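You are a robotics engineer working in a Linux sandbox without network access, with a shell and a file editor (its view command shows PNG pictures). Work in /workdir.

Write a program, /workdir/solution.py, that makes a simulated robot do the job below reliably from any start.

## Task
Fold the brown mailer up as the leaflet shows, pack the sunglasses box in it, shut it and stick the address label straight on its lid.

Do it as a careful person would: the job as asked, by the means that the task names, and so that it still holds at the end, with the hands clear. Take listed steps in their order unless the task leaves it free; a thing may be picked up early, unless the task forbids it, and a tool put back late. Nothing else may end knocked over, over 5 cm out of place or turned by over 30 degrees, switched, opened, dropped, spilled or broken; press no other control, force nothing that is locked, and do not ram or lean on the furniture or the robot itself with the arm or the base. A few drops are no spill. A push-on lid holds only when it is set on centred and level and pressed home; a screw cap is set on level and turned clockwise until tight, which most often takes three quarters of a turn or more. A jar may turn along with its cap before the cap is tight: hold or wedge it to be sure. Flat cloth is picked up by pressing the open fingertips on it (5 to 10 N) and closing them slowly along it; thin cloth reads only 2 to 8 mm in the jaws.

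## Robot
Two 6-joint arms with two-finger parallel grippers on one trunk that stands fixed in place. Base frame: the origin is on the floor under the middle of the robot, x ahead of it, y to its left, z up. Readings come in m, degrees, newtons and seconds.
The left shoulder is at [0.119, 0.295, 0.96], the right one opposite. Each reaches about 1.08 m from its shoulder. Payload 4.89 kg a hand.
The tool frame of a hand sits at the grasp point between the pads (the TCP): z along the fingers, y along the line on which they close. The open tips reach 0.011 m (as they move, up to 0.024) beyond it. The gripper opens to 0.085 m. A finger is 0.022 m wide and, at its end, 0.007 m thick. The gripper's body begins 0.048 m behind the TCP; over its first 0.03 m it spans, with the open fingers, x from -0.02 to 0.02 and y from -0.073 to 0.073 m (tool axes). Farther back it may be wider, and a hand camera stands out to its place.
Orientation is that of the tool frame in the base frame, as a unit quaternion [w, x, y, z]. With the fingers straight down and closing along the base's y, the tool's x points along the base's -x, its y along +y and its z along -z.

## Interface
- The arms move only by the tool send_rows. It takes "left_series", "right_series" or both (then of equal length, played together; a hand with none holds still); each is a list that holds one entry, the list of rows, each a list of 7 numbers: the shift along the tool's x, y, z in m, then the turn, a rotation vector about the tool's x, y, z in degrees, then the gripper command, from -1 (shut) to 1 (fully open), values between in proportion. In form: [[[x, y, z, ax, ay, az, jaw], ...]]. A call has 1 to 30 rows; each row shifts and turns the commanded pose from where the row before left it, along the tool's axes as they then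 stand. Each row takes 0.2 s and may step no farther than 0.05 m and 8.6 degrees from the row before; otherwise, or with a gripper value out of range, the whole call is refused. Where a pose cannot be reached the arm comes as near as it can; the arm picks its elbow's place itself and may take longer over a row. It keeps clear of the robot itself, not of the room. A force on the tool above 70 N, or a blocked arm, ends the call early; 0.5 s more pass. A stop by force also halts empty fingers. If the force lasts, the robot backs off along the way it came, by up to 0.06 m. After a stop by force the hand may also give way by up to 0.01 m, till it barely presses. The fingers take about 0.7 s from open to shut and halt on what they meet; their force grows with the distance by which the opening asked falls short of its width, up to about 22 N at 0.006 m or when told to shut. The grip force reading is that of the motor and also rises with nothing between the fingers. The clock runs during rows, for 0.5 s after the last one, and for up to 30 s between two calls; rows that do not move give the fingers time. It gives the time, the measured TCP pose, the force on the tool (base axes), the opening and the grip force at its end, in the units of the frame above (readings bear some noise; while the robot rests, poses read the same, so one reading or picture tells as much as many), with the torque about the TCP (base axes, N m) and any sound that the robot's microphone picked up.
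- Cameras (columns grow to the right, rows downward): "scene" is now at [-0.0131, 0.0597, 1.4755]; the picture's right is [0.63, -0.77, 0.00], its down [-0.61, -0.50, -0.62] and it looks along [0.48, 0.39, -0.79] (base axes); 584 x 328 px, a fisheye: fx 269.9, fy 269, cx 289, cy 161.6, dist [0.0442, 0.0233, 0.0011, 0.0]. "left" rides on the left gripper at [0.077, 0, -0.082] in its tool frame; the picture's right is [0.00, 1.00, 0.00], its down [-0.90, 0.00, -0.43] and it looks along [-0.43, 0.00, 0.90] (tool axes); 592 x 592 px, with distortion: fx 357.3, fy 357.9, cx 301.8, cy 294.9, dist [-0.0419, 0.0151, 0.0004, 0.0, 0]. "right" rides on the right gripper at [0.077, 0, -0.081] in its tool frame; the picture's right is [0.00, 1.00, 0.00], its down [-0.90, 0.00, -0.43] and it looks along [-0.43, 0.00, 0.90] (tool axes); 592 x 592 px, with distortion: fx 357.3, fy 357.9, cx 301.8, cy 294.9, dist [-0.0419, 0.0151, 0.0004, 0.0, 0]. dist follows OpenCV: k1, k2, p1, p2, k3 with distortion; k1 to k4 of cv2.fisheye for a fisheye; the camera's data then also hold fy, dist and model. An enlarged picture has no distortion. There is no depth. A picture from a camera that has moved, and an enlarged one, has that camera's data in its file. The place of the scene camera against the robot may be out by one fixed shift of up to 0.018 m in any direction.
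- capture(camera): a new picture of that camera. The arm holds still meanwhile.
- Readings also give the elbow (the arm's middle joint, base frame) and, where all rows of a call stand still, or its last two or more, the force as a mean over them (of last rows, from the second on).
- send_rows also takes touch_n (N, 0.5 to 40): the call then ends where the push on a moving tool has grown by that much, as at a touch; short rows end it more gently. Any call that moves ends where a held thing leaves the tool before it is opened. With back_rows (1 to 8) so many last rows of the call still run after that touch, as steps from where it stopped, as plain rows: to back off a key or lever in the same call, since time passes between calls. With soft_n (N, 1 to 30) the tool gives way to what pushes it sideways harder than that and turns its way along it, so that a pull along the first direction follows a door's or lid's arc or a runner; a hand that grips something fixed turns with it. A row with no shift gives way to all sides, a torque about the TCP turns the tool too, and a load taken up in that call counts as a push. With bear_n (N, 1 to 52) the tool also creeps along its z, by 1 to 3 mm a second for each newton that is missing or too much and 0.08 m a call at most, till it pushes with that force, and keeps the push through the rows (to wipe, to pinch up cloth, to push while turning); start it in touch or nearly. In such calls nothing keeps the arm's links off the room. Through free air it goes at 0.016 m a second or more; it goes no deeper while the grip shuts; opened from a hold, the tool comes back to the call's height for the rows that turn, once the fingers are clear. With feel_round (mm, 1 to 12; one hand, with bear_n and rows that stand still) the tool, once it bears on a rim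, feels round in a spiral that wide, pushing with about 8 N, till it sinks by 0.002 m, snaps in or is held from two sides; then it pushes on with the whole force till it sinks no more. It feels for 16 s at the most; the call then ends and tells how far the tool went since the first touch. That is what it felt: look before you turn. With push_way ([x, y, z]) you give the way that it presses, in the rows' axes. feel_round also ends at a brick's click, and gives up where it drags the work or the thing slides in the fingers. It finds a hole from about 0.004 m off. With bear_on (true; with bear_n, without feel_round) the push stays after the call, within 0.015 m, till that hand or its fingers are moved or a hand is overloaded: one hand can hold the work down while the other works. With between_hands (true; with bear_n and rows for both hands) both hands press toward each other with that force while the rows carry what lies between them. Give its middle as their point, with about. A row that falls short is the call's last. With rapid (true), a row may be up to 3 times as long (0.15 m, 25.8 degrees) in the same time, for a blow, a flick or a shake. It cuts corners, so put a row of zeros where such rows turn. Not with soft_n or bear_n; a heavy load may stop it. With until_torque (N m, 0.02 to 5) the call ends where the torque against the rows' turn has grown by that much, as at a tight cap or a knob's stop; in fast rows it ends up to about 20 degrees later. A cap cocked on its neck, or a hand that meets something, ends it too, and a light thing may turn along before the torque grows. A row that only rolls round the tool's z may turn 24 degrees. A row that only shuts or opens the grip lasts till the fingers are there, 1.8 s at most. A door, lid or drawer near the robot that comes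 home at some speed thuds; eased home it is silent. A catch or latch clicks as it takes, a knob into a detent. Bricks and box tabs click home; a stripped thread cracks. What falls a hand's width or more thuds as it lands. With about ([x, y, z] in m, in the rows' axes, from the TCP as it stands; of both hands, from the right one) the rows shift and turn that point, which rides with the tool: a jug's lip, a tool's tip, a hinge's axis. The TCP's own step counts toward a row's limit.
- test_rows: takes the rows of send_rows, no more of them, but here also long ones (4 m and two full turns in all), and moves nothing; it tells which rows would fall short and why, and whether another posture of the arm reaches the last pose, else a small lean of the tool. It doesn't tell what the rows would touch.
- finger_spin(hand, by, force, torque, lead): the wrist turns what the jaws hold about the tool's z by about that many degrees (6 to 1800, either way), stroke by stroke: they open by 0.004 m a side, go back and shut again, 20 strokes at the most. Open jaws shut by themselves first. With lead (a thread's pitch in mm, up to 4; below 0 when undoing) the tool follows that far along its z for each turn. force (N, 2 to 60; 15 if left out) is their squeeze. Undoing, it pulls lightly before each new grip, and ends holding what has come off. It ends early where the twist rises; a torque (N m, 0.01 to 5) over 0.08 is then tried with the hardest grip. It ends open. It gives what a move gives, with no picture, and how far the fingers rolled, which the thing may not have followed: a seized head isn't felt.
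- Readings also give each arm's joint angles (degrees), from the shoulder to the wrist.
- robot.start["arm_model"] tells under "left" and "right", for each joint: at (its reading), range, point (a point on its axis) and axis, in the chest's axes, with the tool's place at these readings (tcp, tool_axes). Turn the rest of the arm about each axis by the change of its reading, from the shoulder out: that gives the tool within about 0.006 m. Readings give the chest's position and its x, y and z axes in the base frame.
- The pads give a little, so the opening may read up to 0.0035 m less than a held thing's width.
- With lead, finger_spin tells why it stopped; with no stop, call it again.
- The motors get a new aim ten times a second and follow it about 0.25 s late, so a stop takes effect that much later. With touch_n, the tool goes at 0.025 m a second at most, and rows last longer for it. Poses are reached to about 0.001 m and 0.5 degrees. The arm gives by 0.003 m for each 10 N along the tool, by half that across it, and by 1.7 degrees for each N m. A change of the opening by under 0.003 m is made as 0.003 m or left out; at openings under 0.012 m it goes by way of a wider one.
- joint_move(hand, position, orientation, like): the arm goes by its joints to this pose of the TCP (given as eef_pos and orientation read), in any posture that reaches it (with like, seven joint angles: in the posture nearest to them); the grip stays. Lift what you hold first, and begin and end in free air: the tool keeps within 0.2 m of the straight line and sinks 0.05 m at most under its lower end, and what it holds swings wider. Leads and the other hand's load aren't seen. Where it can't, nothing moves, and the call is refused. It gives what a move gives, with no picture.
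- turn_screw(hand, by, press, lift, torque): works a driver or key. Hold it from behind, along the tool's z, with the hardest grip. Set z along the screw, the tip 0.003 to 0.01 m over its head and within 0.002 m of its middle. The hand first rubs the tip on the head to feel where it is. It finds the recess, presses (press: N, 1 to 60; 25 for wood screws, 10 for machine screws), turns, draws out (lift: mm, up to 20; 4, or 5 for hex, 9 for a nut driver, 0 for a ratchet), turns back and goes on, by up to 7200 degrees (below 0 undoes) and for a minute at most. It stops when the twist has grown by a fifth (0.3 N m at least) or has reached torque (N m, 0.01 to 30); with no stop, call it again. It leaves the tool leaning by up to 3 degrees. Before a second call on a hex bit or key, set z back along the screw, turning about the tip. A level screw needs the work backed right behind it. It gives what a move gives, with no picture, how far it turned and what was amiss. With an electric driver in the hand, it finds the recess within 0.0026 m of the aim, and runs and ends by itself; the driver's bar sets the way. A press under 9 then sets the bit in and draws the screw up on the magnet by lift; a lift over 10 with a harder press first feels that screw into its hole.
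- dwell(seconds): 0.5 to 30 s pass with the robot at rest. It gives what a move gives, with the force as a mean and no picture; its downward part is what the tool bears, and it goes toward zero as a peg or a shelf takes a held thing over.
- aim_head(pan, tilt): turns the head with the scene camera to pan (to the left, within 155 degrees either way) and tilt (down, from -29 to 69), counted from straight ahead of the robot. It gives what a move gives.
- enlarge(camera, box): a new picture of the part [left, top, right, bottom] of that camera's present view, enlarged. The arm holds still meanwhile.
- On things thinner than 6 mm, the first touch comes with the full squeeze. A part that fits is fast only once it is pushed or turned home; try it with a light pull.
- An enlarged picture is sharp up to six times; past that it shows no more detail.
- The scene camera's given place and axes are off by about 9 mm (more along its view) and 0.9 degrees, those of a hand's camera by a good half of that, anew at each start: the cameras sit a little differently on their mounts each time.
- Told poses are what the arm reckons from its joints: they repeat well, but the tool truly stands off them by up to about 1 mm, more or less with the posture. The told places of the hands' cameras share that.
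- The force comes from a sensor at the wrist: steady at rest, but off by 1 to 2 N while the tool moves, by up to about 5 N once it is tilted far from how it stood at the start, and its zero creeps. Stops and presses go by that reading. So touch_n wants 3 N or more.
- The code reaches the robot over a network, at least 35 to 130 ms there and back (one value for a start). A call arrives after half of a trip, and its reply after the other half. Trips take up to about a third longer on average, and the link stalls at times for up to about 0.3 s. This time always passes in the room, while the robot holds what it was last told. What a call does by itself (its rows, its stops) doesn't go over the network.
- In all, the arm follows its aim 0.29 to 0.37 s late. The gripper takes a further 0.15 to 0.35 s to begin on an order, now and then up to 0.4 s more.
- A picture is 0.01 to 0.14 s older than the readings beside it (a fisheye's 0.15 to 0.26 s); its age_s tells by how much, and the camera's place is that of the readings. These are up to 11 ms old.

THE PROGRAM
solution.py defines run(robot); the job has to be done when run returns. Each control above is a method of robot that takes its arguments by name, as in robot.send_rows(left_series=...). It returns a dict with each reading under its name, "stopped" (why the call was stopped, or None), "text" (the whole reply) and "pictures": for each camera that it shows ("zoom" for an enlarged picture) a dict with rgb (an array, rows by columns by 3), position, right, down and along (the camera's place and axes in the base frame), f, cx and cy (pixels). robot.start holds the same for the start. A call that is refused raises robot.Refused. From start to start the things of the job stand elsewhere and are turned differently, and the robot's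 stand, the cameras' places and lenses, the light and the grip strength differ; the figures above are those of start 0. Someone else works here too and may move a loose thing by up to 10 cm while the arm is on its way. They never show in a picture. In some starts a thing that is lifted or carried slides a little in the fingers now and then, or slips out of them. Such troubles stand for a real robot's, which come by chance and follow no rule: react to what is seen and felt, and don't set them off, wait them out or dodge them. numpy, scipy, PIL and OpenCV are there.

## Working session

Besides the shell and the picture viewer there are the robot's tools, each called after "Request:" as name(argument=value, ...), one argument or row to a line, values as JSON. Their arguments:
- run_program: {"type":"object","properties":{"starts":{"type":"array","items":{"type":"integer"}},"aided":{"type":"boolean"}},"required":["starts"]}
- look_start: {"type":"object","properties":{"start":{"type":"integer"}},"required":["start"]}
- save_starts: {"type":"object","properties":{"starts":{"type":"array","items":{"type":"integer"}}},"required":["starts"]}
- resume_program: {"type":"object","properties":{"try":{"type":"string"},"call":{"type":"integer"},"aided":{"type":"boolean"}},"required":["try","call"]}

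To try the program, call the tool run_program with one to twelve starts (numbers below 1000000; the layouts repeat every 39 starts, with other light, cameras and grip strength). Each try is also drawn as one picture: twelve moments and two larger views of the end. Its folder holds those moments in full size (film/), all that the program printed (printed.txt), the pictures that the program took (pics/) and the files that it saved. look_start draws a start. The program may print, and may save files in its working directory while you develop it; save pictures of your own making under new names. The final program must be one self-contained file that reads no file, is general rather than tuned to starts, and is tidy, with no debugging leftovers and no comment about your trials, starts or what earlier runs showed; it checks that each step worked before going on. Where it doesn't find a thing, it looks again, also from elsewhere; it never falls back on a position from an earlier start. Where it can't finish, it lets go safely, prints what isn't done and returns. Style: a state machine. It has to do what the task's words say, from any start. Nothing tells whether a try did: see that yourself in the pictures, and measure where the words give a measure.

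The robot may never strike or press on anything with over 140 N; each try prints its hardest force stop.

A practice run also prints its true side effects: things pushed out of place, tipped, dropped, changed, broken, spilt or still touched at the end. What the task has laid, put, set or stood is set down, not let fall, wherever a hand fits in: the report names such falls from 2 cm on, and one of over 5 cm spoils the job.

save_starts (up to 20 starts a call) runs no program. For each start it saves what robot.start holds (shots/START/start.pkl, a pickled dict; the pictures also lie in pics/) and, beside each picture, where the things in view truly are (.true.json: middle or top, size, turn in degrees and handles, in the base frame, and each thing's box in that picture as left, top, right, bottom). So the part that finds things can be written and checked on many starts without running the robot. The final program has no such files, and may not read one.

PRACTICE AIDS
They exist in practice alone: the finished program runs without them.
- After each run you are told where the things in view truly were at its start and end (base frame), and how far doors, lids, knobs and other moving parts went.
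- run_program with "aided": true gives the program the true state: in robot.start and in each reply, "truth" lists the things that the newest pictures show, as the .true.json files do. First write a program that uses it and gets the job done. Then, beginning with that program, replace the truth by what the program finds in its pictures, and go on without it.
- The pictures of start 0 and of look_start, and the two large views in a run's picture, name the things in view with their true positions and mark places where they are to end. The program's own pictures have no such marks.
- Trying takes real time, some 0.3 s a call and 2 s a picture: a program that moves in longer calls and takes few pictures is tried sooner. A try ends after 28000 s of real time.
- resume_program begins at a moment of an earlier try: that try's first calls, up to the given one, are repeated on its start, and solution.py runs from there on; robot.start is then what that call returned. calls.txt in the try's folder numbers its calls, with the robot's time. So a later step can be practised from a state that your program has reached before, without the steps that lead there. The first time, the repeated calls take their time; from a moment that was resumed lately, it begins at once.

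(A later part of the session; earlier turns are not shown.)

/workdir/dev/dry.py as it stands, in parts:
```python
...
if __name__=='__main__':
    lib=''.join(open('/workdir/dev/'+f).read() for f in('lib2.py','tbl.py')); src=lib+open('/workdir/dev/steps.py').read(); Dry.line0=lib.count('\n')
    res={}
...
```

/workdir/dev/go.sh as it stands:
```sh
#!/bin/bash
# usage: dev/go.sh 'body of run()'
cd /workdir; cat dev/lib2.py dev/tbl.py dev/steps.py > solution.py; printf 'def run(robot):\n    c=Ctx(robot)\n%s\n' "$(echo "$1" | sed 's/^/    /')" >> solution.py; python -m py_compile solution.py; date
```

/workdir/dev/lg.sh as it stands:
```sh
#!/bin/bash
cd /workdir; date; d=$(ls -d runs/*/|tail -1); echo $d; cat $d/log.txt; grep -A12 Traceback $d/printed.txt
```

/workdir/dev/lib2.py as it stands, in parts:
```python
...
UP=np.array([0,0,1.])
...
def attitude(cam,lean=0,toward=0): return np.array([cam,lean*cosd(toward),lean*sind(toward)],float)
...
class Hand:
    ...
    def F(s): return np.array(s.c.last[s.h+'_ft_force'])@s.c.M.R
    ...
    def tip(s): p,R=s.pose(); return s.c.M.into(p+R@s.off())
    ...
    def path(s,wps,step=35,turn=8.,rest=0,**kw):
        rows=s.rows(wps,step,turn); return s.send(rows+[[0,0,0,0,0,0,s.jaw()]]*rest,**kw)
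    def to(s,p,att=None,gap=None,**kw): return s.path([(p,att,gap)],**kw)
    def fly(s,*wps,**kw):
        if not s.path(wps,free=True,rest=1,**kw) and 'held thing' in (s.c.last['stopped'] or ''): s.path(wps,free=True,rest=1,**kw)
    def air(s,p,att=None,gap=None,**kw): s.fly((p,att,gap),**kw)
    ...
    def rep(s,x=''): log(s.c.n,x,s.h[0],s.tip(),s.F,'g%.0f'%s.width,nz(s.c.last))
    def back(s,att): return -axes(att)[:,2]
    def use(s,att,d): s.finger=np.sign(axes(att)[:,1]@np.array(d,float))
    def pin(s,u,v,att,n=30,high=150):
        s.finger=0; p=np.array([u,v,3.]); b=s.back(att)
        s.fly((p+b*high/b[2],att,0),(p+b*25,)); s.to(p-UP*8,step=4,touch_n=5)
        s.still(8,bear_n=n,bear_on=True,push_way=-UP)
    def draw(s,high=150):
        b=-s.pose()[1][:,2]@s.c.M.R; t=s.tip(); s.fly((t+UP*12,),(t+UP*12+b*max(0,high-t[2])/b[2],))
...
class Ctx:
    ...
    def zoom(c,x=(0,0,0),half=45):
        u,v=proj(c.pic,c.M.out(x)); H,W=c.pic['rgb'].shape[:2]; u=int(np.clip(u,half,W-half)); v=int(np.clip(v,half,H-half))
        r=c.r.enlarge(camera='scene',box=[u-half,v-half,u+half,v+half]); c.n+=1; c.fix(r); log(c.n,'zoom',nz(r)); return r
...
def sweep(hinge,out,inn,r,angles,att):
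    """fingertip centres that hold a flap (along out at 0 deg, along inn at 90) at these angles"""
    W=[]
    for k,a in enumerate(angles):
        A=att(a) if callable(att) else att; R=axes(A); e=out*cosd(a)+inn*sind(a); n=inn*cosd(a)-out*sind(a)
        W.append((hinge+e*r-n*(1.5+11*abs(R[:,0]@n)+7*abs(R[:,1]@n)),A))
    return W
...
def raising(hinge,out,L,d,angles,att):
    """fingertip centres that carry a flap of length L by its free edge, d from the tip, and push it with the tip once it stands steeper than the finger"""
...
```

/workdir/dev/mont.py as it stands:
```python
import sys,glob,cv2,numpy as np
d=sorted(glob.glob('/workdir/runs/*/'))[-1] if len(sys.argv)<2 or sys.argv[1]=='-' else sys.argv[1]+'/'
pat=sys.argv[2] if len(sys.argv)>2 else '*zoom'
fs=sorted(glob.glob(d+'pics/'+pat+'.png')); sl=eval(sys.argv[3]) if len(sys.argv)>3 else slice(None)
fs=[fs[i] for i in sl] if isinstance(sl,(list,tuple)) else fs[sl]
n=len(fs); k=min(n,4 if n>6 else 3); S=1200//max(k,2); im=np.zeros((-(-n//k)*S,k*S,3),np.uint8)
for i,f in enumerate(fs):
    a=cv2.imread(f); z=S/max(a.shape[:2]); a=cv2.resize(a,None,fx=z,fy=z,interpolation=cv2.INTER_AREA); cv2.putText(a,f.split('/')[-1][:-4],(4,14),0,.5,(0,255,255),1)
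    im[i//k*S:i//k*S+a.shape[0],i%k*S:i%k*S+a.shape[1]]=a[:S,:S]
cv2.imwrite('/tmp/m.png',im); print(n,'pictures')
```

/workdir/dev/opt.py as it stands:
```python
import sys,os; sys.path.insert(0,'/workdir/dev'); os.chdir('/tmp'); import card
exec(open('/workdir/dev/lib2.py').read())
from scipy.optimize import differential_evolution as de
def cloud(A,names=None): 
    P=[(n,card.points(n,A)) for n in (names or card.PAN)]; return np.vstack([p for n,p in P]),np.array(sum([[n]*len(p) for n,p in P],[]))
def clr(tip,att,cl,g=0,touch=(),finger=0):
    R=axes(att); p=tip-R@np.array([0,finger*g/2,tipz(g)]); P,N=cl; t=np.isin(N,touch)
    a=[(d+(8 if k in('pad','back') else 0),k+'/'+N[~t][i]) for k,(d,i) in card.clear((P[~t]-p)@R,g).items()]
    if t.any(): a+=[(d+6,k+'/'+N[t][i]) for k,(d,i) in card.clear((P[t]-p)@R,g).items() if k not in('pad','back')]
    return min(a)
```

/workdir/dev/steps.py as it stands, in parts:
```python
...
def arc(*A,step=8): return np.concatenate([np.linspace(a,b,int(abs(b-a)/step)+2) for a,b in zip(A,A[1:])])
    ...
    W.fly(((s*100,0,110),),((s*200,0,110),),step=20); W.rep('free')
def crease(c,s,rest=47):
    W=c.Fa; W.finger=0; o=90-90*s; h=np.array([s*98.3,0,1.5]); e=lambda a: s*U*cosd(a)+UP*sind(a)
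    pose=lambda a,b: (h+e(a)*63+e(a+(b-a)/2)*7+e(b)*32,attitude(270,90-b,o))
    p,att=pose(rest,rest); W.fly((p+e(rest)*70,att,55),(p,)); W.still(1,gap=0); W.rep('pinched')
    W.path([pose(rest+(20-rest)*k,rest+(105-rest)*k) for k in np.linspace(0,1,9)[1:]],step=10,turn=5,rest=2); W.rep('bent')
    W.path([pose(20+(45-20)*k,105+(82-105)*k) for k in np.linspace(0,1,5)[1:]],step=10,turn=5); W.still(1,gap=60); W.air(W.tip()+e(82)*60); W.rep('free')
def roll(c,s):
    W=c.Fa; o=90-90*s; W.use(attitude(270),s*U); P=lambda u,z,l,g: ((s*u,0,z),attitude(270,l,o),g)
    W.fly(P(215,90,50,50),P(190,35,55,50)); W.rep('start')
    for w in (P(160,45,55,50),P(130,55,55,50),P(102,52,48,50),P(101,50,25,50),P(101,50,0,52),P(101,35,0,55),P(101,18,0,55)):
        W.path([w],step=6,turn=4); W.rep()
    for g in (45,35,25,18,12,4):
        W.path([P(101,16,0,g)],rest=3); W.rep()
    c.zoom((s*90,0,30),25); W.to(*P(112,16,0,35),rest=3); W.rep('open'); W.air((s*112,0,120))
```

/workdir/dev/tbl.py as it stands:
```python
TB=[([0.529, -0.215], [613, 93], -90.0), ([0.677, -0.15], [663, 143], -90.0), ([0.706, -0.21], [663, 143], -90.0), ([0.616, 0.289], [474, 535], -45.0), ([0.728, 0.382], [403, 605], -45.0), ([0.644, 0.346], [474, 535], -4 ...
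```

```bash
cd /workdir; python - <<'E'
s=open('dev/steps.py').read()
a=s.index('def ear'); b=s.index('def crease')
s=s[:a]+'''def sat(s,cam,lean,toward): return attitude(cam,lean,toward) if s<0 else attitude(180-cam,lean,180-toward)
def ear(c,s,f,start=-60,top=160,wait=3):
    W=c.Fa; W.finger=0; h=np.array([s*95,f*59,33.]); I=lambda a,*y: np.interp(a,(30,130),y)
    att=(lambda a: sat(s,265,16,225)) if f<0 else (lambda a: sat(s,I(a,275,255),I(a,38,30),I(a,180,255)))
    go=lambda *A: sweep(h,s*U,-V*f,43,arc(*A,step=12),att); w=go(start,top); b=W.back(w[0][1])
    W.fly((w[0][0]+b*130,w[0][1],0),w[0]); W.rep('at ear')
    W.path(w,step=12,rest=5*wait); W.rep('ear')
    W.fly(*go(top,70),step=15); W.draw(130); W.rep('free')
def hold(c,s): c.N.pin(-s*45,-18,sat(s,270,33,335))
def lift(c,s,top=125):
    W=c.Fa; W.finger=0; h=np.array([s*98.3,-15,1.5]); att=sat(s,180,35,188)
    w=raising(h,s*U,132,18,np.linspace(0,90,13),att); q=w[0][0]-UP*12
    W.fly((q+(s*35,0,140),att,0),(q+(s*35,0,0),),(q,))
    for i in (0,3,6,9): W.path(w[i:i+4],step=12,rest=2); W.rep('lifted')
    for p in ((90,104),(80,100),(70,94),(62,85)): W.to((s*p[0],-15,p[1]),step=6,rest=2); W.rep()
    c.zoom((s*90,0,40),22)
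    W.fly(((s*100,-15,110),),((s*200,-15,110),),step=20); W.rep('free')
'''+s[b:]
a=s.index('def roll')
s=s[:a]+'''def roll1(c,s):
    W=c.Fa; W.use(attitude(270),s*U); P=lambda u,z,l,g: ((s*u,-12,z),sat(s,270,l,180),g)
    W.fly(P(215,110,30,50),P(215,90,50,50),P(190,35,55,50)); W.rep('start')
    W.path([P(160,45,55,50),P(130,55,55,50),P(102,52,48,46),P(101,52,25,42),P(101,57,0,38)],step=8,turn=5,rest=2); W.rep()
def roll2(c,s):
    W=c.Fa; W.use(attitude(270),s*U); P=lambda u,z,l,g: ((s*u,-12,z),sat(s,270,l,180),g)
    for w in (P(101,50,0,36),P(101,45,0,33),P(101,41,0,29),P(101,39,0,25),P(101,37,0,21),P(101,36,0,17),P(101,36,0,13),P(101,36,0,4)):
        W.path([w],step=6,turn=4,rest=3); W.rep()
        if w[2] in (29,21,4): c.zoom((s*90,0,40),20)
        if W.F[2]>20: break
    W.to(*P(110,W.tip()[2],0,30),rest=3); W.rep('open'); W.air((s*110,-12,120)); c.zoom((s*90,0,30),20)
'''
open('dev/steps.py','w').write(s)
E
python dev/dry.py 's=-1 if c.N.side>0 else 1; k="l" if s<0 else "r"; carry(c,station(c,s)); d.set(bw=96,fw=92,lfe=-34,rfe=-34,lbe=-42,rbe=-42); hold(c,s); d.set(skip=k+"fe"); ear(c,s,-1); d.set(skip=k+"be",**{k+"fe":88}); ear(c,s,1); d.set(**{k+"be":88}); lift(c,s); d.set(skip=k+"be "+k+"fe"); roll1(c,s); roll2(c,s)'; cat -n dev/steps.py | sed -n 65,100p | cut -c1-100
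```

```text
calls 49 time 106
hold:73r link/fw -1(4,2,31+); body/rfe 6(2,4,31+); body/fw -2(4,2,31+); wall 18(31,8)
ear:71l link/fw 2(8,2,4+); link/lwing -5(31,4,8+); pad/lfe -3(2,8,4+); back/lfe 0(2,8,4+); link/lfe 2(8,2,4+); block/lid 6(4,8,2+)
ear:72l link/fw 2(8,2,4+); block/lid 6(4,8,2+); link/lfe 2(2,8,4+); pad/lfe -3(4,2,31+); back/lfe 1(8,2,31+)
lift:77l slab 16(31,2,8)
lift:78l slab 31(31,2)
lift:79l link/lwing -2(4,31,2+)
lift:81l link/lwing 1(2,8,4+)
roll1:91l block/lwing -7(4,2,8+); arm/card 6(4,2,31+); block/tuck -9(4,31,2+); wrist/tuck 4(4,31,2+); slab 38(31); block/lid -7(31)
roll2:95l block/tuck -9(4,31,2+); wrist/tuck 4(31,4,2+); arm/card 6(4,31,2+); block/lid -7(4,31,8+)
roll2:98l block/tuck -10(4,2,8+); wrist/tuck 6(4,31,2+); arm/card 8(4,2,31+); block/lid -7(4,31)
roll1:90l slab 33(31)
hold:73l link/fw -1(22,35,11+); body/lfe 6(22,11,17+); body/fw -2(22,35,11+)
ear:70r arms -37(17,22,11+)
ear:71r arms 33(22); link/fw 2(11,17,35+); link/rwing -5(11,22,17+); pad/rfe -3(35,11,17+); back/rfe 0(35,17,11+); link/rfe 2(35,11,22+)
ear:72r link/fw 2(11,17,35+); link/rfe 2(35,11,22+); pad/rfe -3(22,11,35+); back/rfe 1(35,17,11+)
lift:77r slab 31(22)
lift:79r link/rwing -2(11,17,35+)
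lift:81r link/rwing 1(35,22,11+)
roll1:91r block/rwing -7(17,22,35+); arm/card 6(17,22,35+); block/tuck -9(17,35,22+); wrist/tuck 4(17,22,35+); block/lid -7(11)
roll2:95r block/tuck -9(17,35,22+); wrist/tuck 4(17,22,35+); arm/card 6(17,22,11+); block/lid -7(11,35,17+)
roll2:98r block/tuck -10(35,11,17+); wrist/tuck 6(11,35,17+); arm/card 8(35,11,17+); block/lid -7(11,35)
    65	def sat(s,cam,lean,toward): return attitude(cam,lean,toward) if s<0 else attitude(180-cam,lea
    66	def ear(c,s,f,start=-60,top=160,wait=3):
    67	    W=c.Fa; W.finger=0; h=np.array([s*95,f*59,33.]); I=lambda a,*y: np.interp(a,(30,130),y)
    68	    att=(lambda a: sat(s,265,16,225)) if f<0 else (lambda a: sat(s,I(a,275,255),I(a,38,30),I(
    69	    go=lambda *A: sweep(h,s*U,-V*f,43,arc(*A,step=12),att); w=go(start,top); b=W.back(w[0][1]
    70	    W.fly((w[0][0]+b*130,w[0][1],0),w[0]); W.rep('at ear')
    71	    W.path(w,step=12,rest=5*wait); W.rep('ear')
    72	    W.fly(*go(top,70),step=15); W.draw(130); W.rep('free')
    73	def hold(c,s): c.N.pin(-s*45,-18,sat(s,270,33,335))
    74	def lift(c,s,top=125):
    75	    W=c.Fa; W.finger=0; h=np.array([s*98.3,-15,1.5]); att=sat(s,180,35,188)
    76	    w=raising(h,s*U,132,18,np.linspace(0,90,13),att); q=w[0][0]-UP*12
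    77	    W.fly((q+(s*35,0,140),att,0),(q+(s*35,0,0),),(q,))
    78	    for i in (0,3,6,9): W.path(w[i:i+4],step=12,rest=2); W.rep('lifted')
    79	    for p in ((90,104),(80,100),(70,94),(62,85)): W.to((s*p[0],-15,p[1]),step=6,rest=2); W.re
    80	    c.zoom((s*90,0,40),22)
    81	    W.fly(((s*100,-15,110),),((s*200,-15,110),),step=20); W.rep('free')
    82	def crease(c,s,rest=47):
    83	    W=c.Fa; W.finger=0; o=90-90*s; h=np.array([s*98.3,0,1.5]); e=lambda a: s*U*cosd(a)+UP*sin
    84	    pose=lambda a,b: (h+e(a)*63+e(a+(b-a)/2)*7+e(b)*32,attitude(270,90-b,o))
    85	    p,att=pose(rest,rest); W.fly((p+e(rest)*70,att,55),(p,)); W.still(1,gap=0); W.rep('pinche
    86	    W.path([pose(rest+(20-rest)*k,rest+(105-rest)*k) for k in np.linspace(0,1,9)[1:]],step=10
    87	    W.path([pose(20+(45-20)*k,105+(82-105)*k) for k in np.linspace(0,1,5)[1:]],step=10,turn=5
    88	def roll1(c,s):
    89	    W=c.Fa; W.use(attitude(270),s*U); P=lambda u,z,l,g: ((s*u,-12,z),sat(s,270,l,180),g)
    90	    W.fly(P(215,110,30,50),P(215,90,50,50),P(190,35,55,50)); W.rep('start')
    91	    W.path([P(160,45,55,50),P(130,55,55,50),P(102,52,48,46),P(101,52,25,42),P(101,57,0,38)],s
    92	def roll2(c,s):
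    93	    W=c.Fa; W.use(attitude(270),s*U); P=lambda u,z,l,g: ((s*u,-12,z),sat(s,270,l,180),g)
    94	    for w in (P(101,50,0,36),P(101,45,0,33),P(101,41,0,29),P(101,39,0,25),P(101,37,0,21),P(10
    95	        W.path([w],step=6,turn=4,rest=3); W.rep()
    96	        if w[2] in (29,21,4): c.zoom((s*90,0,40),20)
    97	        if W.F[2]>20: break
    98	    W.to(*P(110,W.tip()[2],0,30),rest=3); W.rep('open'); W.air((s*110,-12,120)); c.zoom((s*90
```

```bash
cd /workdir; python - <<'E'
s=open('dev/steps.py').read()
s=s.replace("c.N.pin(-s*45,-18,sat(s,270,33,335))","c.N.pin(-s*35,-12,sat(s,270,33,349))").replace("sat(s,265,16,225)","sat(s,265,26,192)")
s=s.replace("((s*u,-12,z),sat(s,270,l,180),g)","((s*u,-12,z),sat(s,270,l,180)-(0,0,7),g)").replace("I(a,38,30),I(a,180,255)","I(a,42,30),I(a,185,258)").replace("att=sat(s,180,35,188)","att=sat(s,180,35,192)")
open('dev/steps.py','w').write(s)
E
python dev/dry.py 's=-1 if c.N.side>0 else 1; k="l" if s<0 else "r"; carry(c,station(c,s)); d.set(bw=96,fw=92,lfe=-34,rfe=-34,lbe=-42,rbe=-42); hold(c,s); d.set(skip=k+"fe"); ear(c,s,-1); d.set(skip=k+"be",**{k+"fe":88}); ear(c,s,1); d.set(**{k+"be":88}); lift(c,s); d.set(skip=k+"be "+k+"fe"); roll1(c,s); roll2(c,s)' 2 31 22 17
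dev/go.sh "c.T=Frame((613,93),-90); s=-1
carry(c,station(c,s)); hold(c,s); log('HELD',c.n); c.zoom((-90,0,30),30); ear(c,s,-1); ear(c,s,1); c.zoom((-90,0,30),25); log('EARS',c.n)
lift(c,s); c.zoom((-120,0,30),30); log('LIFT',c.n); roll1(c,s); log('ROLL1',c.n); roll2(c,s)"
```

```text
calls 49 time 106
ear:71l link/fw 6(2,31); link/lwing -0(31,2); back/lfe 0(2,31); link/lfe 1(2,31); pad/lfe -3(2,31); arms 34(2,31)
ear:72l link/fw 6(2,31); arms 34(2,31); link/lfe 1(2,31); pad/lfe -4(2,31); back/lfe 1(2,31)
lift:77l slab 15(31,2)
lift:78l slab 29(31,2)
lift:79l link/lwing 2(31,2)
lift:81l link/lwing 5(31,2)
roll1:90l slab 19(31,2)
roll1:91l slab 24(31,2)
roll2:98l block/tuck 1(31,2); block/lid 6(31)
ear:70r arms 10(22,17)
ear:71r link/fw 6(22,17); link/rwing -0(22,17); back/rfe 0(17,22); link/rfe 1(17,22); pad/rfe -3(17,22); arms 34(17,22)
ear:72r link/fw 6(22,17); arms 34(17,22); link/rfe 1(17,22); pad/rfe -4(22,17); back/rfe 1(22,17)
lift:77r slab 28(22)
lift:79r link/rwing 2(22,17)
lift:81r link/rwing 5(22,17)
roll2:98r block/tuck 1(22,17)
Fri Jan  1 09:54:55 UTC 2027
```

Request:
resume_program(
  try="runs/024_start2",
  call=95,
  aided=true,
)

```text
start 2: the program ran to its end; ended at 362 s after 50 calls; force stops 0; side effects: po mailer is still touched; picture: runs/026_start2/film.png
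truly, at the start (base frame, m): brown mailer middle [0.529, -0.215, 0.741], turned -86.0 degrees; sunglasses box middle [0.608, -0.525, 0.758], turned -19.0 degrees; brown mailer inside top [0.533, -0.215, 0.743], turned -86.0 degrees; address label middle [0.771, -0.518, 0.815], turned -73.0 degrees; brown mailer right front ear middle [0.448, -0.341, 0.741], turned to -0.0 degrees (shut 90.0, open 0.0); brown mailer right inner wall middle [0.542, -0.414, 0.741], turned to 0.0 degrees (shut 90.0, open 0.0); brown mailer right wall top middle [0.539, -0.38, 0.741], turned to 0.0 degrees (shut 90.0, open 0.0); brown mailer right outer wall middle [0.537, -0.345, 0.741], turned to -0.0 degrees (shut 90.0, open 0.0); brown mailer left wall top middle [0.519, -0.05, 0.741], turned to 0.0 degrees (shut 90.0, open 0.0); brown mailer left inner wall middle [0.517, -0.016, 0.741], turned to 0.0 degrees (shut 90.0, open 0.0); brown mailer left outer wall middle [0.521, -0.085, 0.741], turned to -0.0 degrees (shut 90.0, open 0.0); brown mailer left back ear middle [0.611, -0.089, 0.741], turned to 0.0 degrees (shut 90.0, open 0.0); ear grip middle [0.613, 0.093, 0.764], turned -90.0 degrees; brow pad middle [0.543, 0.093, 0.754], turned -90.0 degrees; brown mailer left front ear middle [0.433, -0.1, 0.741], turned to -0.0 degrees (shut 90.0, open 0.0); side shield middle [0.686, 0.093, 0.772], turned -90.0 degrees
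truly, at the end (base frame, m): brown mailer middle [0.55, -0.167, 0.741], turned -54.0 degrees; sunglasses box middle [0.608, -0.525, 0.758], turned -19.0 degrees; brown mailer inside top [0.553, -0.165, 0.743], turned -54.0 degrees; brown mailer front wall middle [0.499, -0.203, 0.773], turned to 84.0 degrees (shut 90.0, open 0.0); brown mailer left wall top middle [0.494, -0.09, 0.805], turned to 74.2 degrees (shut 90.0, open 0.0); brown mailer right outer wall middle [0.625, -0.273, 0.742], turned to 0.1 degrees (shut 90.0, open 0.0); brown mailer right front ear middle [0.555, -0.306, 0.77], turned to -33.7 degrees (shut 90.0, open 0.0); brown mailer left lid wing middle [0.544, -0.035, 0.862], turned to 0.2 degrees (shut 90.0, open 0.0); brown mailer back wall middle [0.6, -0.131, 0.773], turned to 83.8 degrees (shut 90.0, open 0.0); brown mailer left inner wall middle [0.496, -0.093, 0.775], turned to 104.9 degrees (shut 90.0, open 0.0); brown mailer left front ear middle [0.465, -0.111, 0.774], turned to 89.5 degrees (shut 90.0, open 0.0); brown mailer left outer wall middle [0.492, -0.087, 0.773], turned to 89.7 degrees (shut 90.0, open 0.0); brown mailer right back ear middle [0.681, -0.213, 0.77], turned to -42.3 degrees (shut 90.0, open 0.0); brown mailer lid middle [0.608, -0.125, 0.861], turned to 0.2 degrees (shut 90.0, open 0.0); brown mailer right lid wing middle [0.672, -0.215, 0.862], turned to -0.1 degrees (shut 90.0, open 0.0); brown mailer right inner wall middle [0.666, -0.329, 0.742], turned to -0.0 degrees (shut 90.0, open 0.0)
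truly, parts that move: brown mailer right front ear turns from 90 (shut) to 0 (open) degrees: -0 at the start, -33.7 to -0 on the way, -33.7 at the end; brown mailer right inner wall turns from 90 (shut) to 0 (open) degrees: 0 at the start, 0 to 0 on the way, -0 at the end; brown mailer right wall top turns from 90 (shut) to 0 (open) degrees: 0 at the start, 0 to 0 on the way, -0 at the end; brown mailer right outer wall turns from 90 (shut) to 0 (open) degrees: -0 at the start, -0 to 0.2 on the way, 0.1 at the end; brown mailer left wall top turns from 90 (shut) to 0 (open) degrees: 0 at the start, -0.5 to 89.2 on the way, 74.2 at the end; brown mailer left inner wall turns from 90 (shut) to 0 (open) degrees: 0 at the start, 0 to 110.6 on the way, 104.9 at the end; brown mailer left outer wall turns from 90 (shut) to 0 (open) degrees: -0 at the start, -0 to 89.9 on the way, 89.7 at the end; brown mailer left back ear turns from 90 (shut) to 0 (open) degrees: 0 at the start, -71.3 to 0 on the way, -63.5 at the end
```

```bash
cd /workdir; sed -i 's#cat $d/log.txt#sed -E "s/ (lid|tuck|.lidwing|[lr](fe|be|iw|wt|ow))=-?[12]\\b//g" $d/log.txt#' dev/lg.sh; dev/lg.sh | sed -E 's/ r[fb]e=-[0-9]+//g'; python dev/mont.py - '*zoom' 'slice(1,None)'
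```

```text
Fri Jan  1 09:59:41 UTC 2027
runs/026_start2/
3 held r [ 30.  -59.8  30.5] [-0.1 -0.9 -0.2] g3 bw=96 fw=90 lfe=-34
  moved [-0.8  0.6] 0.35747303605268144
7 zoom bw=95 fw=89 lbe=-42 lfe=-34
HELD 10
11 zoom bw=95 fw=89 lbe=-42 lfe=-34
12 at ear l [-106.3 -102.7   32.9] [-1.   1.4 -0.3] g0 bw=95 fw=89 lfe=-34
14 ear l [-59.7 -30.5  32.8] [-1.6  1.8 -0.9] g0 bw=95 fw=83 lbe=-42 lfe=158
16 free l [-167.9  -32.   142.5] [-1.1  1.2 -1.1] g0 bw=95 fw=82 lfe=91
17 at ear l [-107.4  101.6   33.3] [-3.   1.4 -0.7] g0 bw=84 fw=82 lbe=-71
19 ear l [-58.6  33.7  33.6] [-1.8  0.7 -0.7] g0 bw=84 fw=82 lbe=-43 lfe=91
21 free l [-179.3  -18.2  142.1] [-1.5  1.6 -0.6] g0 bw=84 fw=81 lfe=72
  moved [2.6 1.8] -2.0
22 zoom bw=84 fw=81 lfe=72
EARS 22
24 lifted l [-220.2  -12.4   28.6] [-2.4  0.9 -1.8] g0 bw=84 fw=81 lfe=72 liw=7 low=14 lwt=8
25 lifted l [-191.4  -12.3   72.5] [-2.1  2.  -1.6] g0 bw=84 fw=81 lfe=74 liw=9 low=36 lwt=9
26 lifted l [-152.9  -14.9  102.1] [-1.8  1.  -0.3] g0 bw=84 fw=81 lfe=83 liw=7 low=61 lwt=8
27 lifted l [-108.7  -14.7  115.8] [-2.7  2.5 -0.9] g0 bw=84 fw=81 lfe=88 liw=7 low=83 lwt=8
28  l [-90.4 -14.4 104.6] [-2.6  1.1  1. ] g0 bw=83 fw=81 lfe=89 liw=12 low=89 lwt=14
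29  l [-80.5 -14.3 100. ] [-3.9  1.5  0.5] g0 bw=83 fw=81 lfe=89 liw=13 low=89 lwt=24
30  l [-69.8 -14.3  94.4] [-3.2  1.   0.4] g0 bw=83 fw=81 lfe=89 liw=13 low=89 lwt=38
31  l [-62.4 -14.7  85.9] [-4.7  1.5  1.8] g0 bw=83 fw=81 lfe=89 liw=12 low=89 lwt=55
32 zoom bw=83 fw=81 lfe=89 liw=12 low=89 lwt=55
33 free l [-199.7  -14.8  109.9] [-1.1  1.2 -0.8] g0 bw=83 fw=81 low=49 lwt=26
34 zoom bw=83 fw=81 low=49 lwt=26
LIFT 34
35 start l [-190.5  -12.1   35.6] [-2.4  2.1 -1.6] g50 bw=83 fw=81 lbe=-43 lfe=89 low=49 lwt=26
36  l [-102.3  -11.9   57.2] [-3.6  0.6 -0.3] g37 bw=83 fw=83 lbe=-53 lfe=90 liw=29 low=88 lwt=84
ROLL1 36
37  l [-101.2  -11.7   50.9] [-3.5  0.4  4.6] g37 bw=83 fw=83 lbe=-53 lfe=89 liw=35 low=88 lwt=86
38  l [-101.2  -11.5   45.9] [-2.2  1.7  3. ] g33 bw=83 fw=84 lbe=-53 lfe=89 liw=46 low=88 lwt=87
39  l [-101.2  -11.4   41.7] [-1.1  0.7  3.5] g28 bw=83 fw=84 lbe=-53 lfe=89 liw=55 low=88 lwt=88
40 zoom bw=83 fw=84 lbe=-53 lfe=89 liw=55 low=88 lwt=88
41  l [-100.8  -11.5   39.9] [-0.4 -0.1  2.8] g25 bw=83 fw=84 lbe=-54 lfe=89 liw=61 low=88 lwt=88
42  l [-100.5  -11.8   38.4] [-1.5  0.1  4.3] g21 bw=83 fw=84 lbe=-54 lfe=89 liw=69 low=89 lwt=89
43 zoom bw=83 fw=84 lbe=-54 lfe=89 liw=69 low=89 lwt=89
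44  l [-100.5  -11.2   35.1] [ 2.5  0.8 -1.1] g17 bw=83 fw=84 lbe=-54 lfe=89 liw=82 low=89 lwt=84
45  l [-99.4 -12.2  35.7] [5.9 0.2 0.2] g16 bw=83 fw=84 lbe=-56 lfe=89 liw=89 low=89 lwt=80
46  l [-98.4 -12.3  36.8] [ 9.2  1.1 -0.9] g10 bw=84 fw=84 lbe=-64 lfe=90 liw=111 low=90 lwt=69
  moved [-1.4 -0.2] 1.0
47 zoom bw=84 fw=84 lbe=-64 lfe=90 liw=111 low=90 lwt=69
48 open l [-109.8  -11.5   37.1] [-0.1  0.2 -0.5] g30 bw=84 fw=84 lbe=-64 lfe=90 liw=106 low=90 lwt=74
50 zoom bw=84 fw=84 lfe=90 liw=105 low=90 lwt=74
9 pictures
```

View /tmp/m.png

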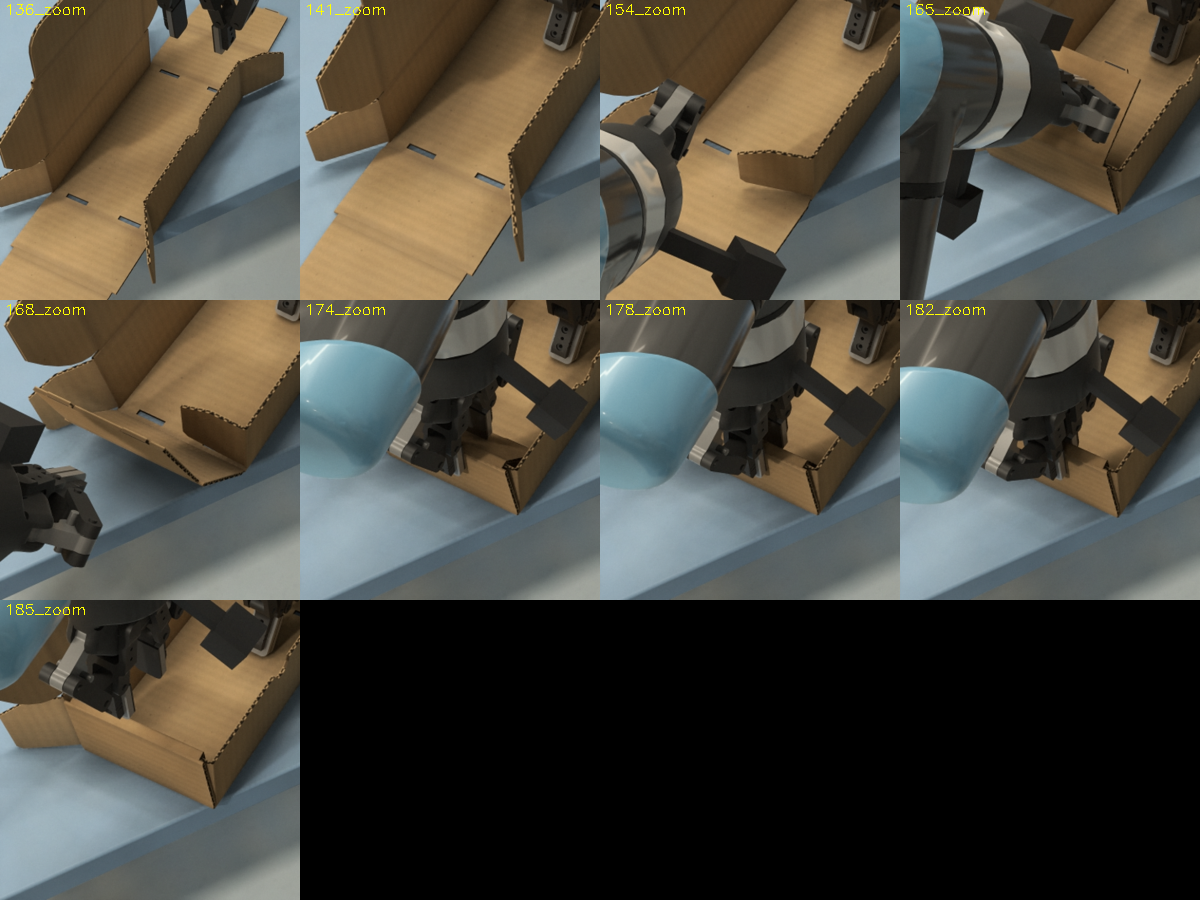

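```bash
cd /workdir
dev/go.sh "c.T=Frame((613,93),-90); s=-1; W=c.Fa; h=np.array([s*98.3,-15,1.5]); att=sat(s,180,35,192)
W.path(raising(h,s*U,132,18,np.linspace(35,90,9),att),step=12,rest=2); W.rep('lifted')
for p in ((90,104),(80,100),(70,94),(62,85),(57,75),(55,66)):
    W.to((s*p[0],-15,p[1]),step=6,rest=2); W.rep()
    if W.F[2]>12: break
c.zoom((s*90,0,40),22)
W.fly(((s*70,-15,100),),((s*100,-15,115),),((s*200,-15,115),),step=20); W.rep('free')
roll1(c,s); log('ROLL1',c.n); roll2(c,s); W.finger=0
W.air((s*95,-12,80),sat(s,270,7,270),0); W.to((s*95,-12,55),step=3,touch_n=5); W.rep('touch')
for f in (10,20,35): W.still(6,bear_n=f); W.rep('press'); log([k for k in c.last],c.last['text'][-300:]) if f==35 else 0
W.draw(); c.zoom((s*90,0,40),22)"
```

```text
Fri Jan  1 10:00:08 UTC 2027
```

Request:
resume_program(
  try="runs/021_start2",
  call=100,
  aided=true,
)

```text
start 2: the program ran to its end; ended at 302 s after 26 calls; force stops 0; side effects: po mailer is still touched; picture: runs/027_start2/film.png
truly, at the start (base frame, m): brown mailer middle [0.529, -0.215, 0.741], turned -86.0 degrees; sunglasses box middle [0.608, -0.525, 0.758], turned -19.0 degrees; brown mailer inside top [0.533, -0.215, 0.743], turned -86.0 degrees; address label middle [0.771, -0.518, 0.815], turned -73.0 degrees; brown mailer right front ear middle [0.448, -0.341, 0.741], turned to -0.0 degrees (shut 90.0, open 0.0); brown mailer right inner wall middle [0.542, -0.414, 0.741], turned to 0.0 degrees (shut 90.0, open 0.0); brown mailer right wall top middle [0.539, -0.38, 0.741], turned to 0.0 degrees (shut 90.0, open 0.0); brown mailer right outer wall middle [0.537, -0.345, 0.741], turned to -0.0 degrees (shut 90.0, open 0.0); brown mailer left wall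 top middle [0.519, -0.05, 0.741], turned to 0.0 degrees (shut 90.0, open 0.0); brown mailer left inner wall middle [0.517, -0.016, 0.741], turned to 0.0 degrees (shut 90.0, open 0.0); brown mailer left outer wall middle [0.521, -0.085, 0.741], turned to -0.0 degrees (shut 90.0, open 0.0); brown mailer left back ear middle [0.611, -0.089, 0.741], turned to 0.0 degrees (shut 90.0, open 0.0); ear grip middle [0.613, 0.093, 0.764], turned -90.0 degrees; brow pad middle [0.543, 0.093, 0.754], turned -90.0 degrees; brown mailer left front ear middle [0.433, -0.1, 0.741], turned to -0.0 degrees (shut 90.0, open 0.0); side shield middle [0.686, 0.093, 0.772], turned -90.0 degrees
truly, at the end (base frame, m): brown mailer middle [0.548, -0.171, 0.741], turned -54.0 degrees; sunglasses box middle [0.608, -0.525, 0.758], turned -19.0 degrees; brown mailer inside top [0.551, -0.168, 0.743], turned -54.0 degrees; brown mailer right outer wall middle [0.625, -0.275, 0.742], turned to 0.2 degrees (shut 90.0, open 0.0); brown mailer right front ear middle [0.563, -0.31, 0.769], turned to -1.2 degrees (shut 90.0, open 0.0); brown mailer right back ear middle [0.677, -0.226, 0.769], turned to -0.2 degrees (shut 90.0, open 0.0); brown mailer front wall middle [0.491, -0.213, 0.77], turned to 67.7 degrees (shut 90.0, open 0.0); brown mailer left inner wall middle [0.472, -0.067, 0.817], turned to 56.3 degrees (shut 90.0, open 0.0); brown mailer back wall middle [0.605, -0.128, 0.771], turned to 66.9 degrees (shut 90.0, open 0.0); brown mailer right inner wall middle [0.666, -0.331, 0.742], turned to -0.0 degrees (shut 90.0, open 0.0); brown mailer left front ear middle [0.451, -0.118, 0.779], turned to 79.3 degrees (shut 90.0, open 0.0); brown mailer left wall top middle [0.462, -0.054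, 0.788], turned to 24.4 degrees (shut 90.0, open 0.0); brown mailer left lid wing middle [0.567, -0.019, 0.853], turned to 0.0 degrees (shut 90.0, open 0.0); brown mailer left back ear middle [0.526, -0.062, 0.779], turned to 77.6 degrees (shut 90.0, open 0.0); brown mailer left outer wall middle [0.476, -0.073, 0.763], turned to 43.8 degrees (shut 90.0, open 0.0); brown mailer lid middle [0.633, -0.108, 0.853], turned to 0.9 degrees (shut 90.0, open 0.0)
truly, parts that move: brown mailer right front ear turns from 90 (shut) to 0 (open) degrees: -0 at the start, -1.2 to -0 on the way, -1.2 at the end; brown mailer right inner wall turns from 90 (shut) to 0 (open) degrees: 0 at the start, 0 to 0 on the way, -0 at the end; brown mailer right wall top turns from 90 (shut) to 0 (open) degrees: 0 at the start, 0 to 0 on the way, -0 at the end; brown mailer right outer wall turns from 90 (shut) to 0 (open) degrees: -0 at the start, -0 to 0.2 on the way, 0.2 at the end; brown mailer left wall top turns from 90 (shut) to 0 (open) degrees: 0 at the start, -0.5 to 51.4 on the way, 24.4 at the end; brown mailer left inner wall turns from 90 (shut) to 0 (open) degrees: 0 at the start, 0 to 101.3 on the way, 56.3 at the end; brown mailer left outer wall turns from 90 (shut) to 0 (open) degrees: -0 at the start, -0 to 99.9 on the way, 43.8 at the end; brown mailer left back ear turns from 90 (shut) to 0 (open) degrees: 0 at the start, -0.2 to 151.3 on the way, 77.6 at the end
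```

```bash
cd /workdir; dev/lg.sh | sed -E 's/ r[fb]e=-[0-9]+//g'
```

```text
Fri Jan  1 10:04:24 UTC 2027
runs/027_start2/
2 lifted l [-108.2  -14.1  115.5] [-2.3  0.7 -0.9] g0 bw=67 fw=70 lbe=88 lfe=88 liw=4 low=87 lwt=4
3  l [-90.4 -13.5 104. ] [-2.8  0.6 -0.4] g0 bw=67 fw=70 lbe=96 lfe=97 liw=8 low=93 lwt=9
4  l [-79.5 -13.6 100.6] [-2.4  1.5  0.6] g0 bw=67 fw=70 lbe=105 lfe=108 liw=11 low=96 lwt=13
5  l [-69.9 -13.4  94.9] [-2.9  1.4  1. ] g0 bw=67 fw=69 lbe=109 lfe=112 liw=13 low=98 lwt=21
6  l [-61.5 -13.5  86.7] [-2.5  3.   2. ] g0 bw=67 fw=68 lbe=113 lfe=114 liw=14 low=98 lwt=34
7  l [-56.5 -13.6  78.3] [-1.1  2.2  7.1] g0 bw=67 fw=68 lbe=117 lfe=118 liw=18 low=99 lwt=51
8  l [-55.1 -13.7  70.7] [-3.4  1.7 10.6] g0 bw=67 fw=68 lbe=118 lfe=119 liw=52 low=100 lwt=42
9 zoom bw=67 fw=68 lbe=118 lfe=119 liw=53 low=100 lwt=42
10 free l [-199.4  -14.2  115.1] [-1.   1.7 -1.2] g0 bw=66 fw=68 lfe=80 liw=24 low=56 lwt=24
11 start l [-189.2  -11.7   34.4] [-3.1  2.4 -1.4] g50 bw=66 fw=68 lbe=79 lfe=80 liw=24 low=56 lwt=24
12  l [-101.1  -12.4   60.2] [ 0.  -0.1  3.8] g40 bw=66 fw=68 lbe=99 lfe=99 liw=73 low=92 lwt=36
ROLL1 12
13  l [-99.3 -12.1  55.1] [ 1.2 -0.2 10.3] g37 bw=66 fw=68 lbe=99 lfe=99 liw=89 low=93 lwt=27
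14  l [-97.7 -12.   53.9] [ 2.7 -1.6 17.1] g35 bw=66 fw=68 lbe=95 lfe=95 liw=96 low=92 lwt=24
15  l [-97.5 -11.8  53.6] [ 1.4 -2.1 26.5] g31 bw=66 fw=68 lbe=94 lfe=94 liw=101 low=91 lwt=20
16 zoom bw=66 fw=68 lbe=94 lfe=94 liw=101 low=91 lwt=20
17 open l [-105.6  -11.7   58.2] [ 8.6 -0.9  8.3] g32 bw=66 fw=68 lbe=89 lfe=89 liw=99 low=89 lwt=23
19 zoom bw=66 fw=68 lbe=79 lfe=80 liw=56 low=56 lwt=25
21 touch l [-94.3 -10.9  73.7] [-0.3  2.1  1.1] g0 bw=66 fw=68 lbe=80 lfe=80 liw=81 low=34 lwt=38
22 press l [-93.7 -10.2  64.9] [-0.8 -0.6 10.5] g0 bw=66 fw=68 lbe=77 lfe=80 liw=86 low=30 lwt=35
23 press l [-93.9 -10.3  64.6] [-2.4 -0.7 19.3] g0 bw=67 fw=68 lbe=78 lfe=80 liw=86 low=30 lwt=35
24 press l [-93.1 -10.2  64.4] [-3.5 -3.1 34.2] g0 bw=67 fw=68 lbe=80 lfe=80 liw=86 low=30 lwt=35
['stopped', 'text', 'time', 'left_eef_pos', 'left_orientation', 'left_ft_force', 'left_mean force', 'left_ft_torque', 'left_gripper_width', 'left_finger_force', 'left_joint angles', 'left_elbow', 'right_eef_pos', 'right_orientation', 'right_ft_force', 'right_mean force', 'right_still pressing with', 'right_ft_torque', 'right_gripper_width', 'right_finger_force', 'right_joint angles', 'right_elbow', "left joints allow a turn about the tool's z of", 'chest position', 'chest axes', 'head pan, tilt', 'truth', 'pictures'] ngles: [-5.5, 36.6, 0.0, 103.0, 114.3, 64.3, -47.4]
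right_elbow: [0.313, -0.4369, 1.3011]
left joints allow a turn about the tool's z of: [250.0, -90.0]
chest position: [-0.0012, 0.0005, 0.96]
chest axes: [[1.0, 0.0, 0.0013], [0.0, 1.0, -0.0004], [-0.0013, 0.0004, 1.0]]
head pan, tilt: [-27.8, 47.9]
26 zoom bw=67 fw=68 lbe=78 lfe=79 liw=56 lwt=24
```

```bash
cd /workdir
cat > /tmp/o2.py <<'E'
exec(open('/workdir/dev/opt.py').read())
s=-1; f=1; k='lbe'
I=lambda a,*y: np.interp(a,(-55,10,50,130),y)
att=lambda a: attitude(I(a,235,260,270,255),I(a,40,44,42,30),I(a,135,172,195,258))
for bw in (96,84):
  for a in (-70,-55,-40,-20,0,20,40,60,80,100,120,140,160):
    cl=cloud({'fw':85,'bw':bw,'lfe':90,k:max(a,-45)},['fw','bw','lid','lwing','lfe','lbe','tuck']); r=np.interp(a,(100,150),(43,40))
    (p,A),=sweep(np.array([s*95,f*59,33]),s*U,-V*f,r,[a],att); print(bw,a,p,'%.0f %s'%clr(p,A,cl,touch=[k] if a>-50 else []))
E
python /tmp/o2.py
```

```text
96 -70 [-96.5 104.2  33. ] 20 link/lbe
96 -55 [-108.2  102.3   33. ] 17 link/lbe
96 -40 [-119.2   97.    33. ] 22 link/lbe
96 -20 [-131.1   85.5   33. ] 24 link/lbe
96 0 [-138.    72.4   33. ] 13 link/lwing
96 20 [-140.2   57.3   33. ] 8 link/lwing
96 40 [-136.8   41.9   33. ] 1 link/lwing
96 60 [-127.4   28.1   33. ] 19 link/lwing
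96 80 [-112.    18.3   33. ] 16 block/lwing
96 100 [-97.5  14.9  33. ] 2 link/lfe
96 120 [-85.2  16.4  33. ] 1 link/lfe
96 140 [-72.4  22.8  33. ] 6 link/lfe
96 160 [-61.4  34.4  33. ] 6 block/lid
84 -70 [-96.5 104.2  33. ] 15 link/lbe
84 -55 [-108.2  102.3   33. ] 13 pad/lbe
84 -40 [-119.2   97.    33. ] 16 link/lwing
84 -20 [-131.1   85.5   33. ] 2 link/lwing
84 0 [-138.    72.4   33. ] 5 link/lwing
84 20 [-140.2   57.3   33. ] 5 link/lwing
84 40 [-136.8   41.9   33. ] 20 link/lwing
84 60 [-127.4   28.1   33. ] 27 link/lbe
84 80 [-112.    18.3   33. ] 16 link/lfe
84 100 [-97.5  14.9  33. ] 2 link/lfe
84 120 [-85.2  16.4  33. ] 1 link/lfe
84 140 [-72.4  22.8  33. ] 6 link/lfe
84 160 [-61.4  34.4  33. ] 16 link/lfe
```

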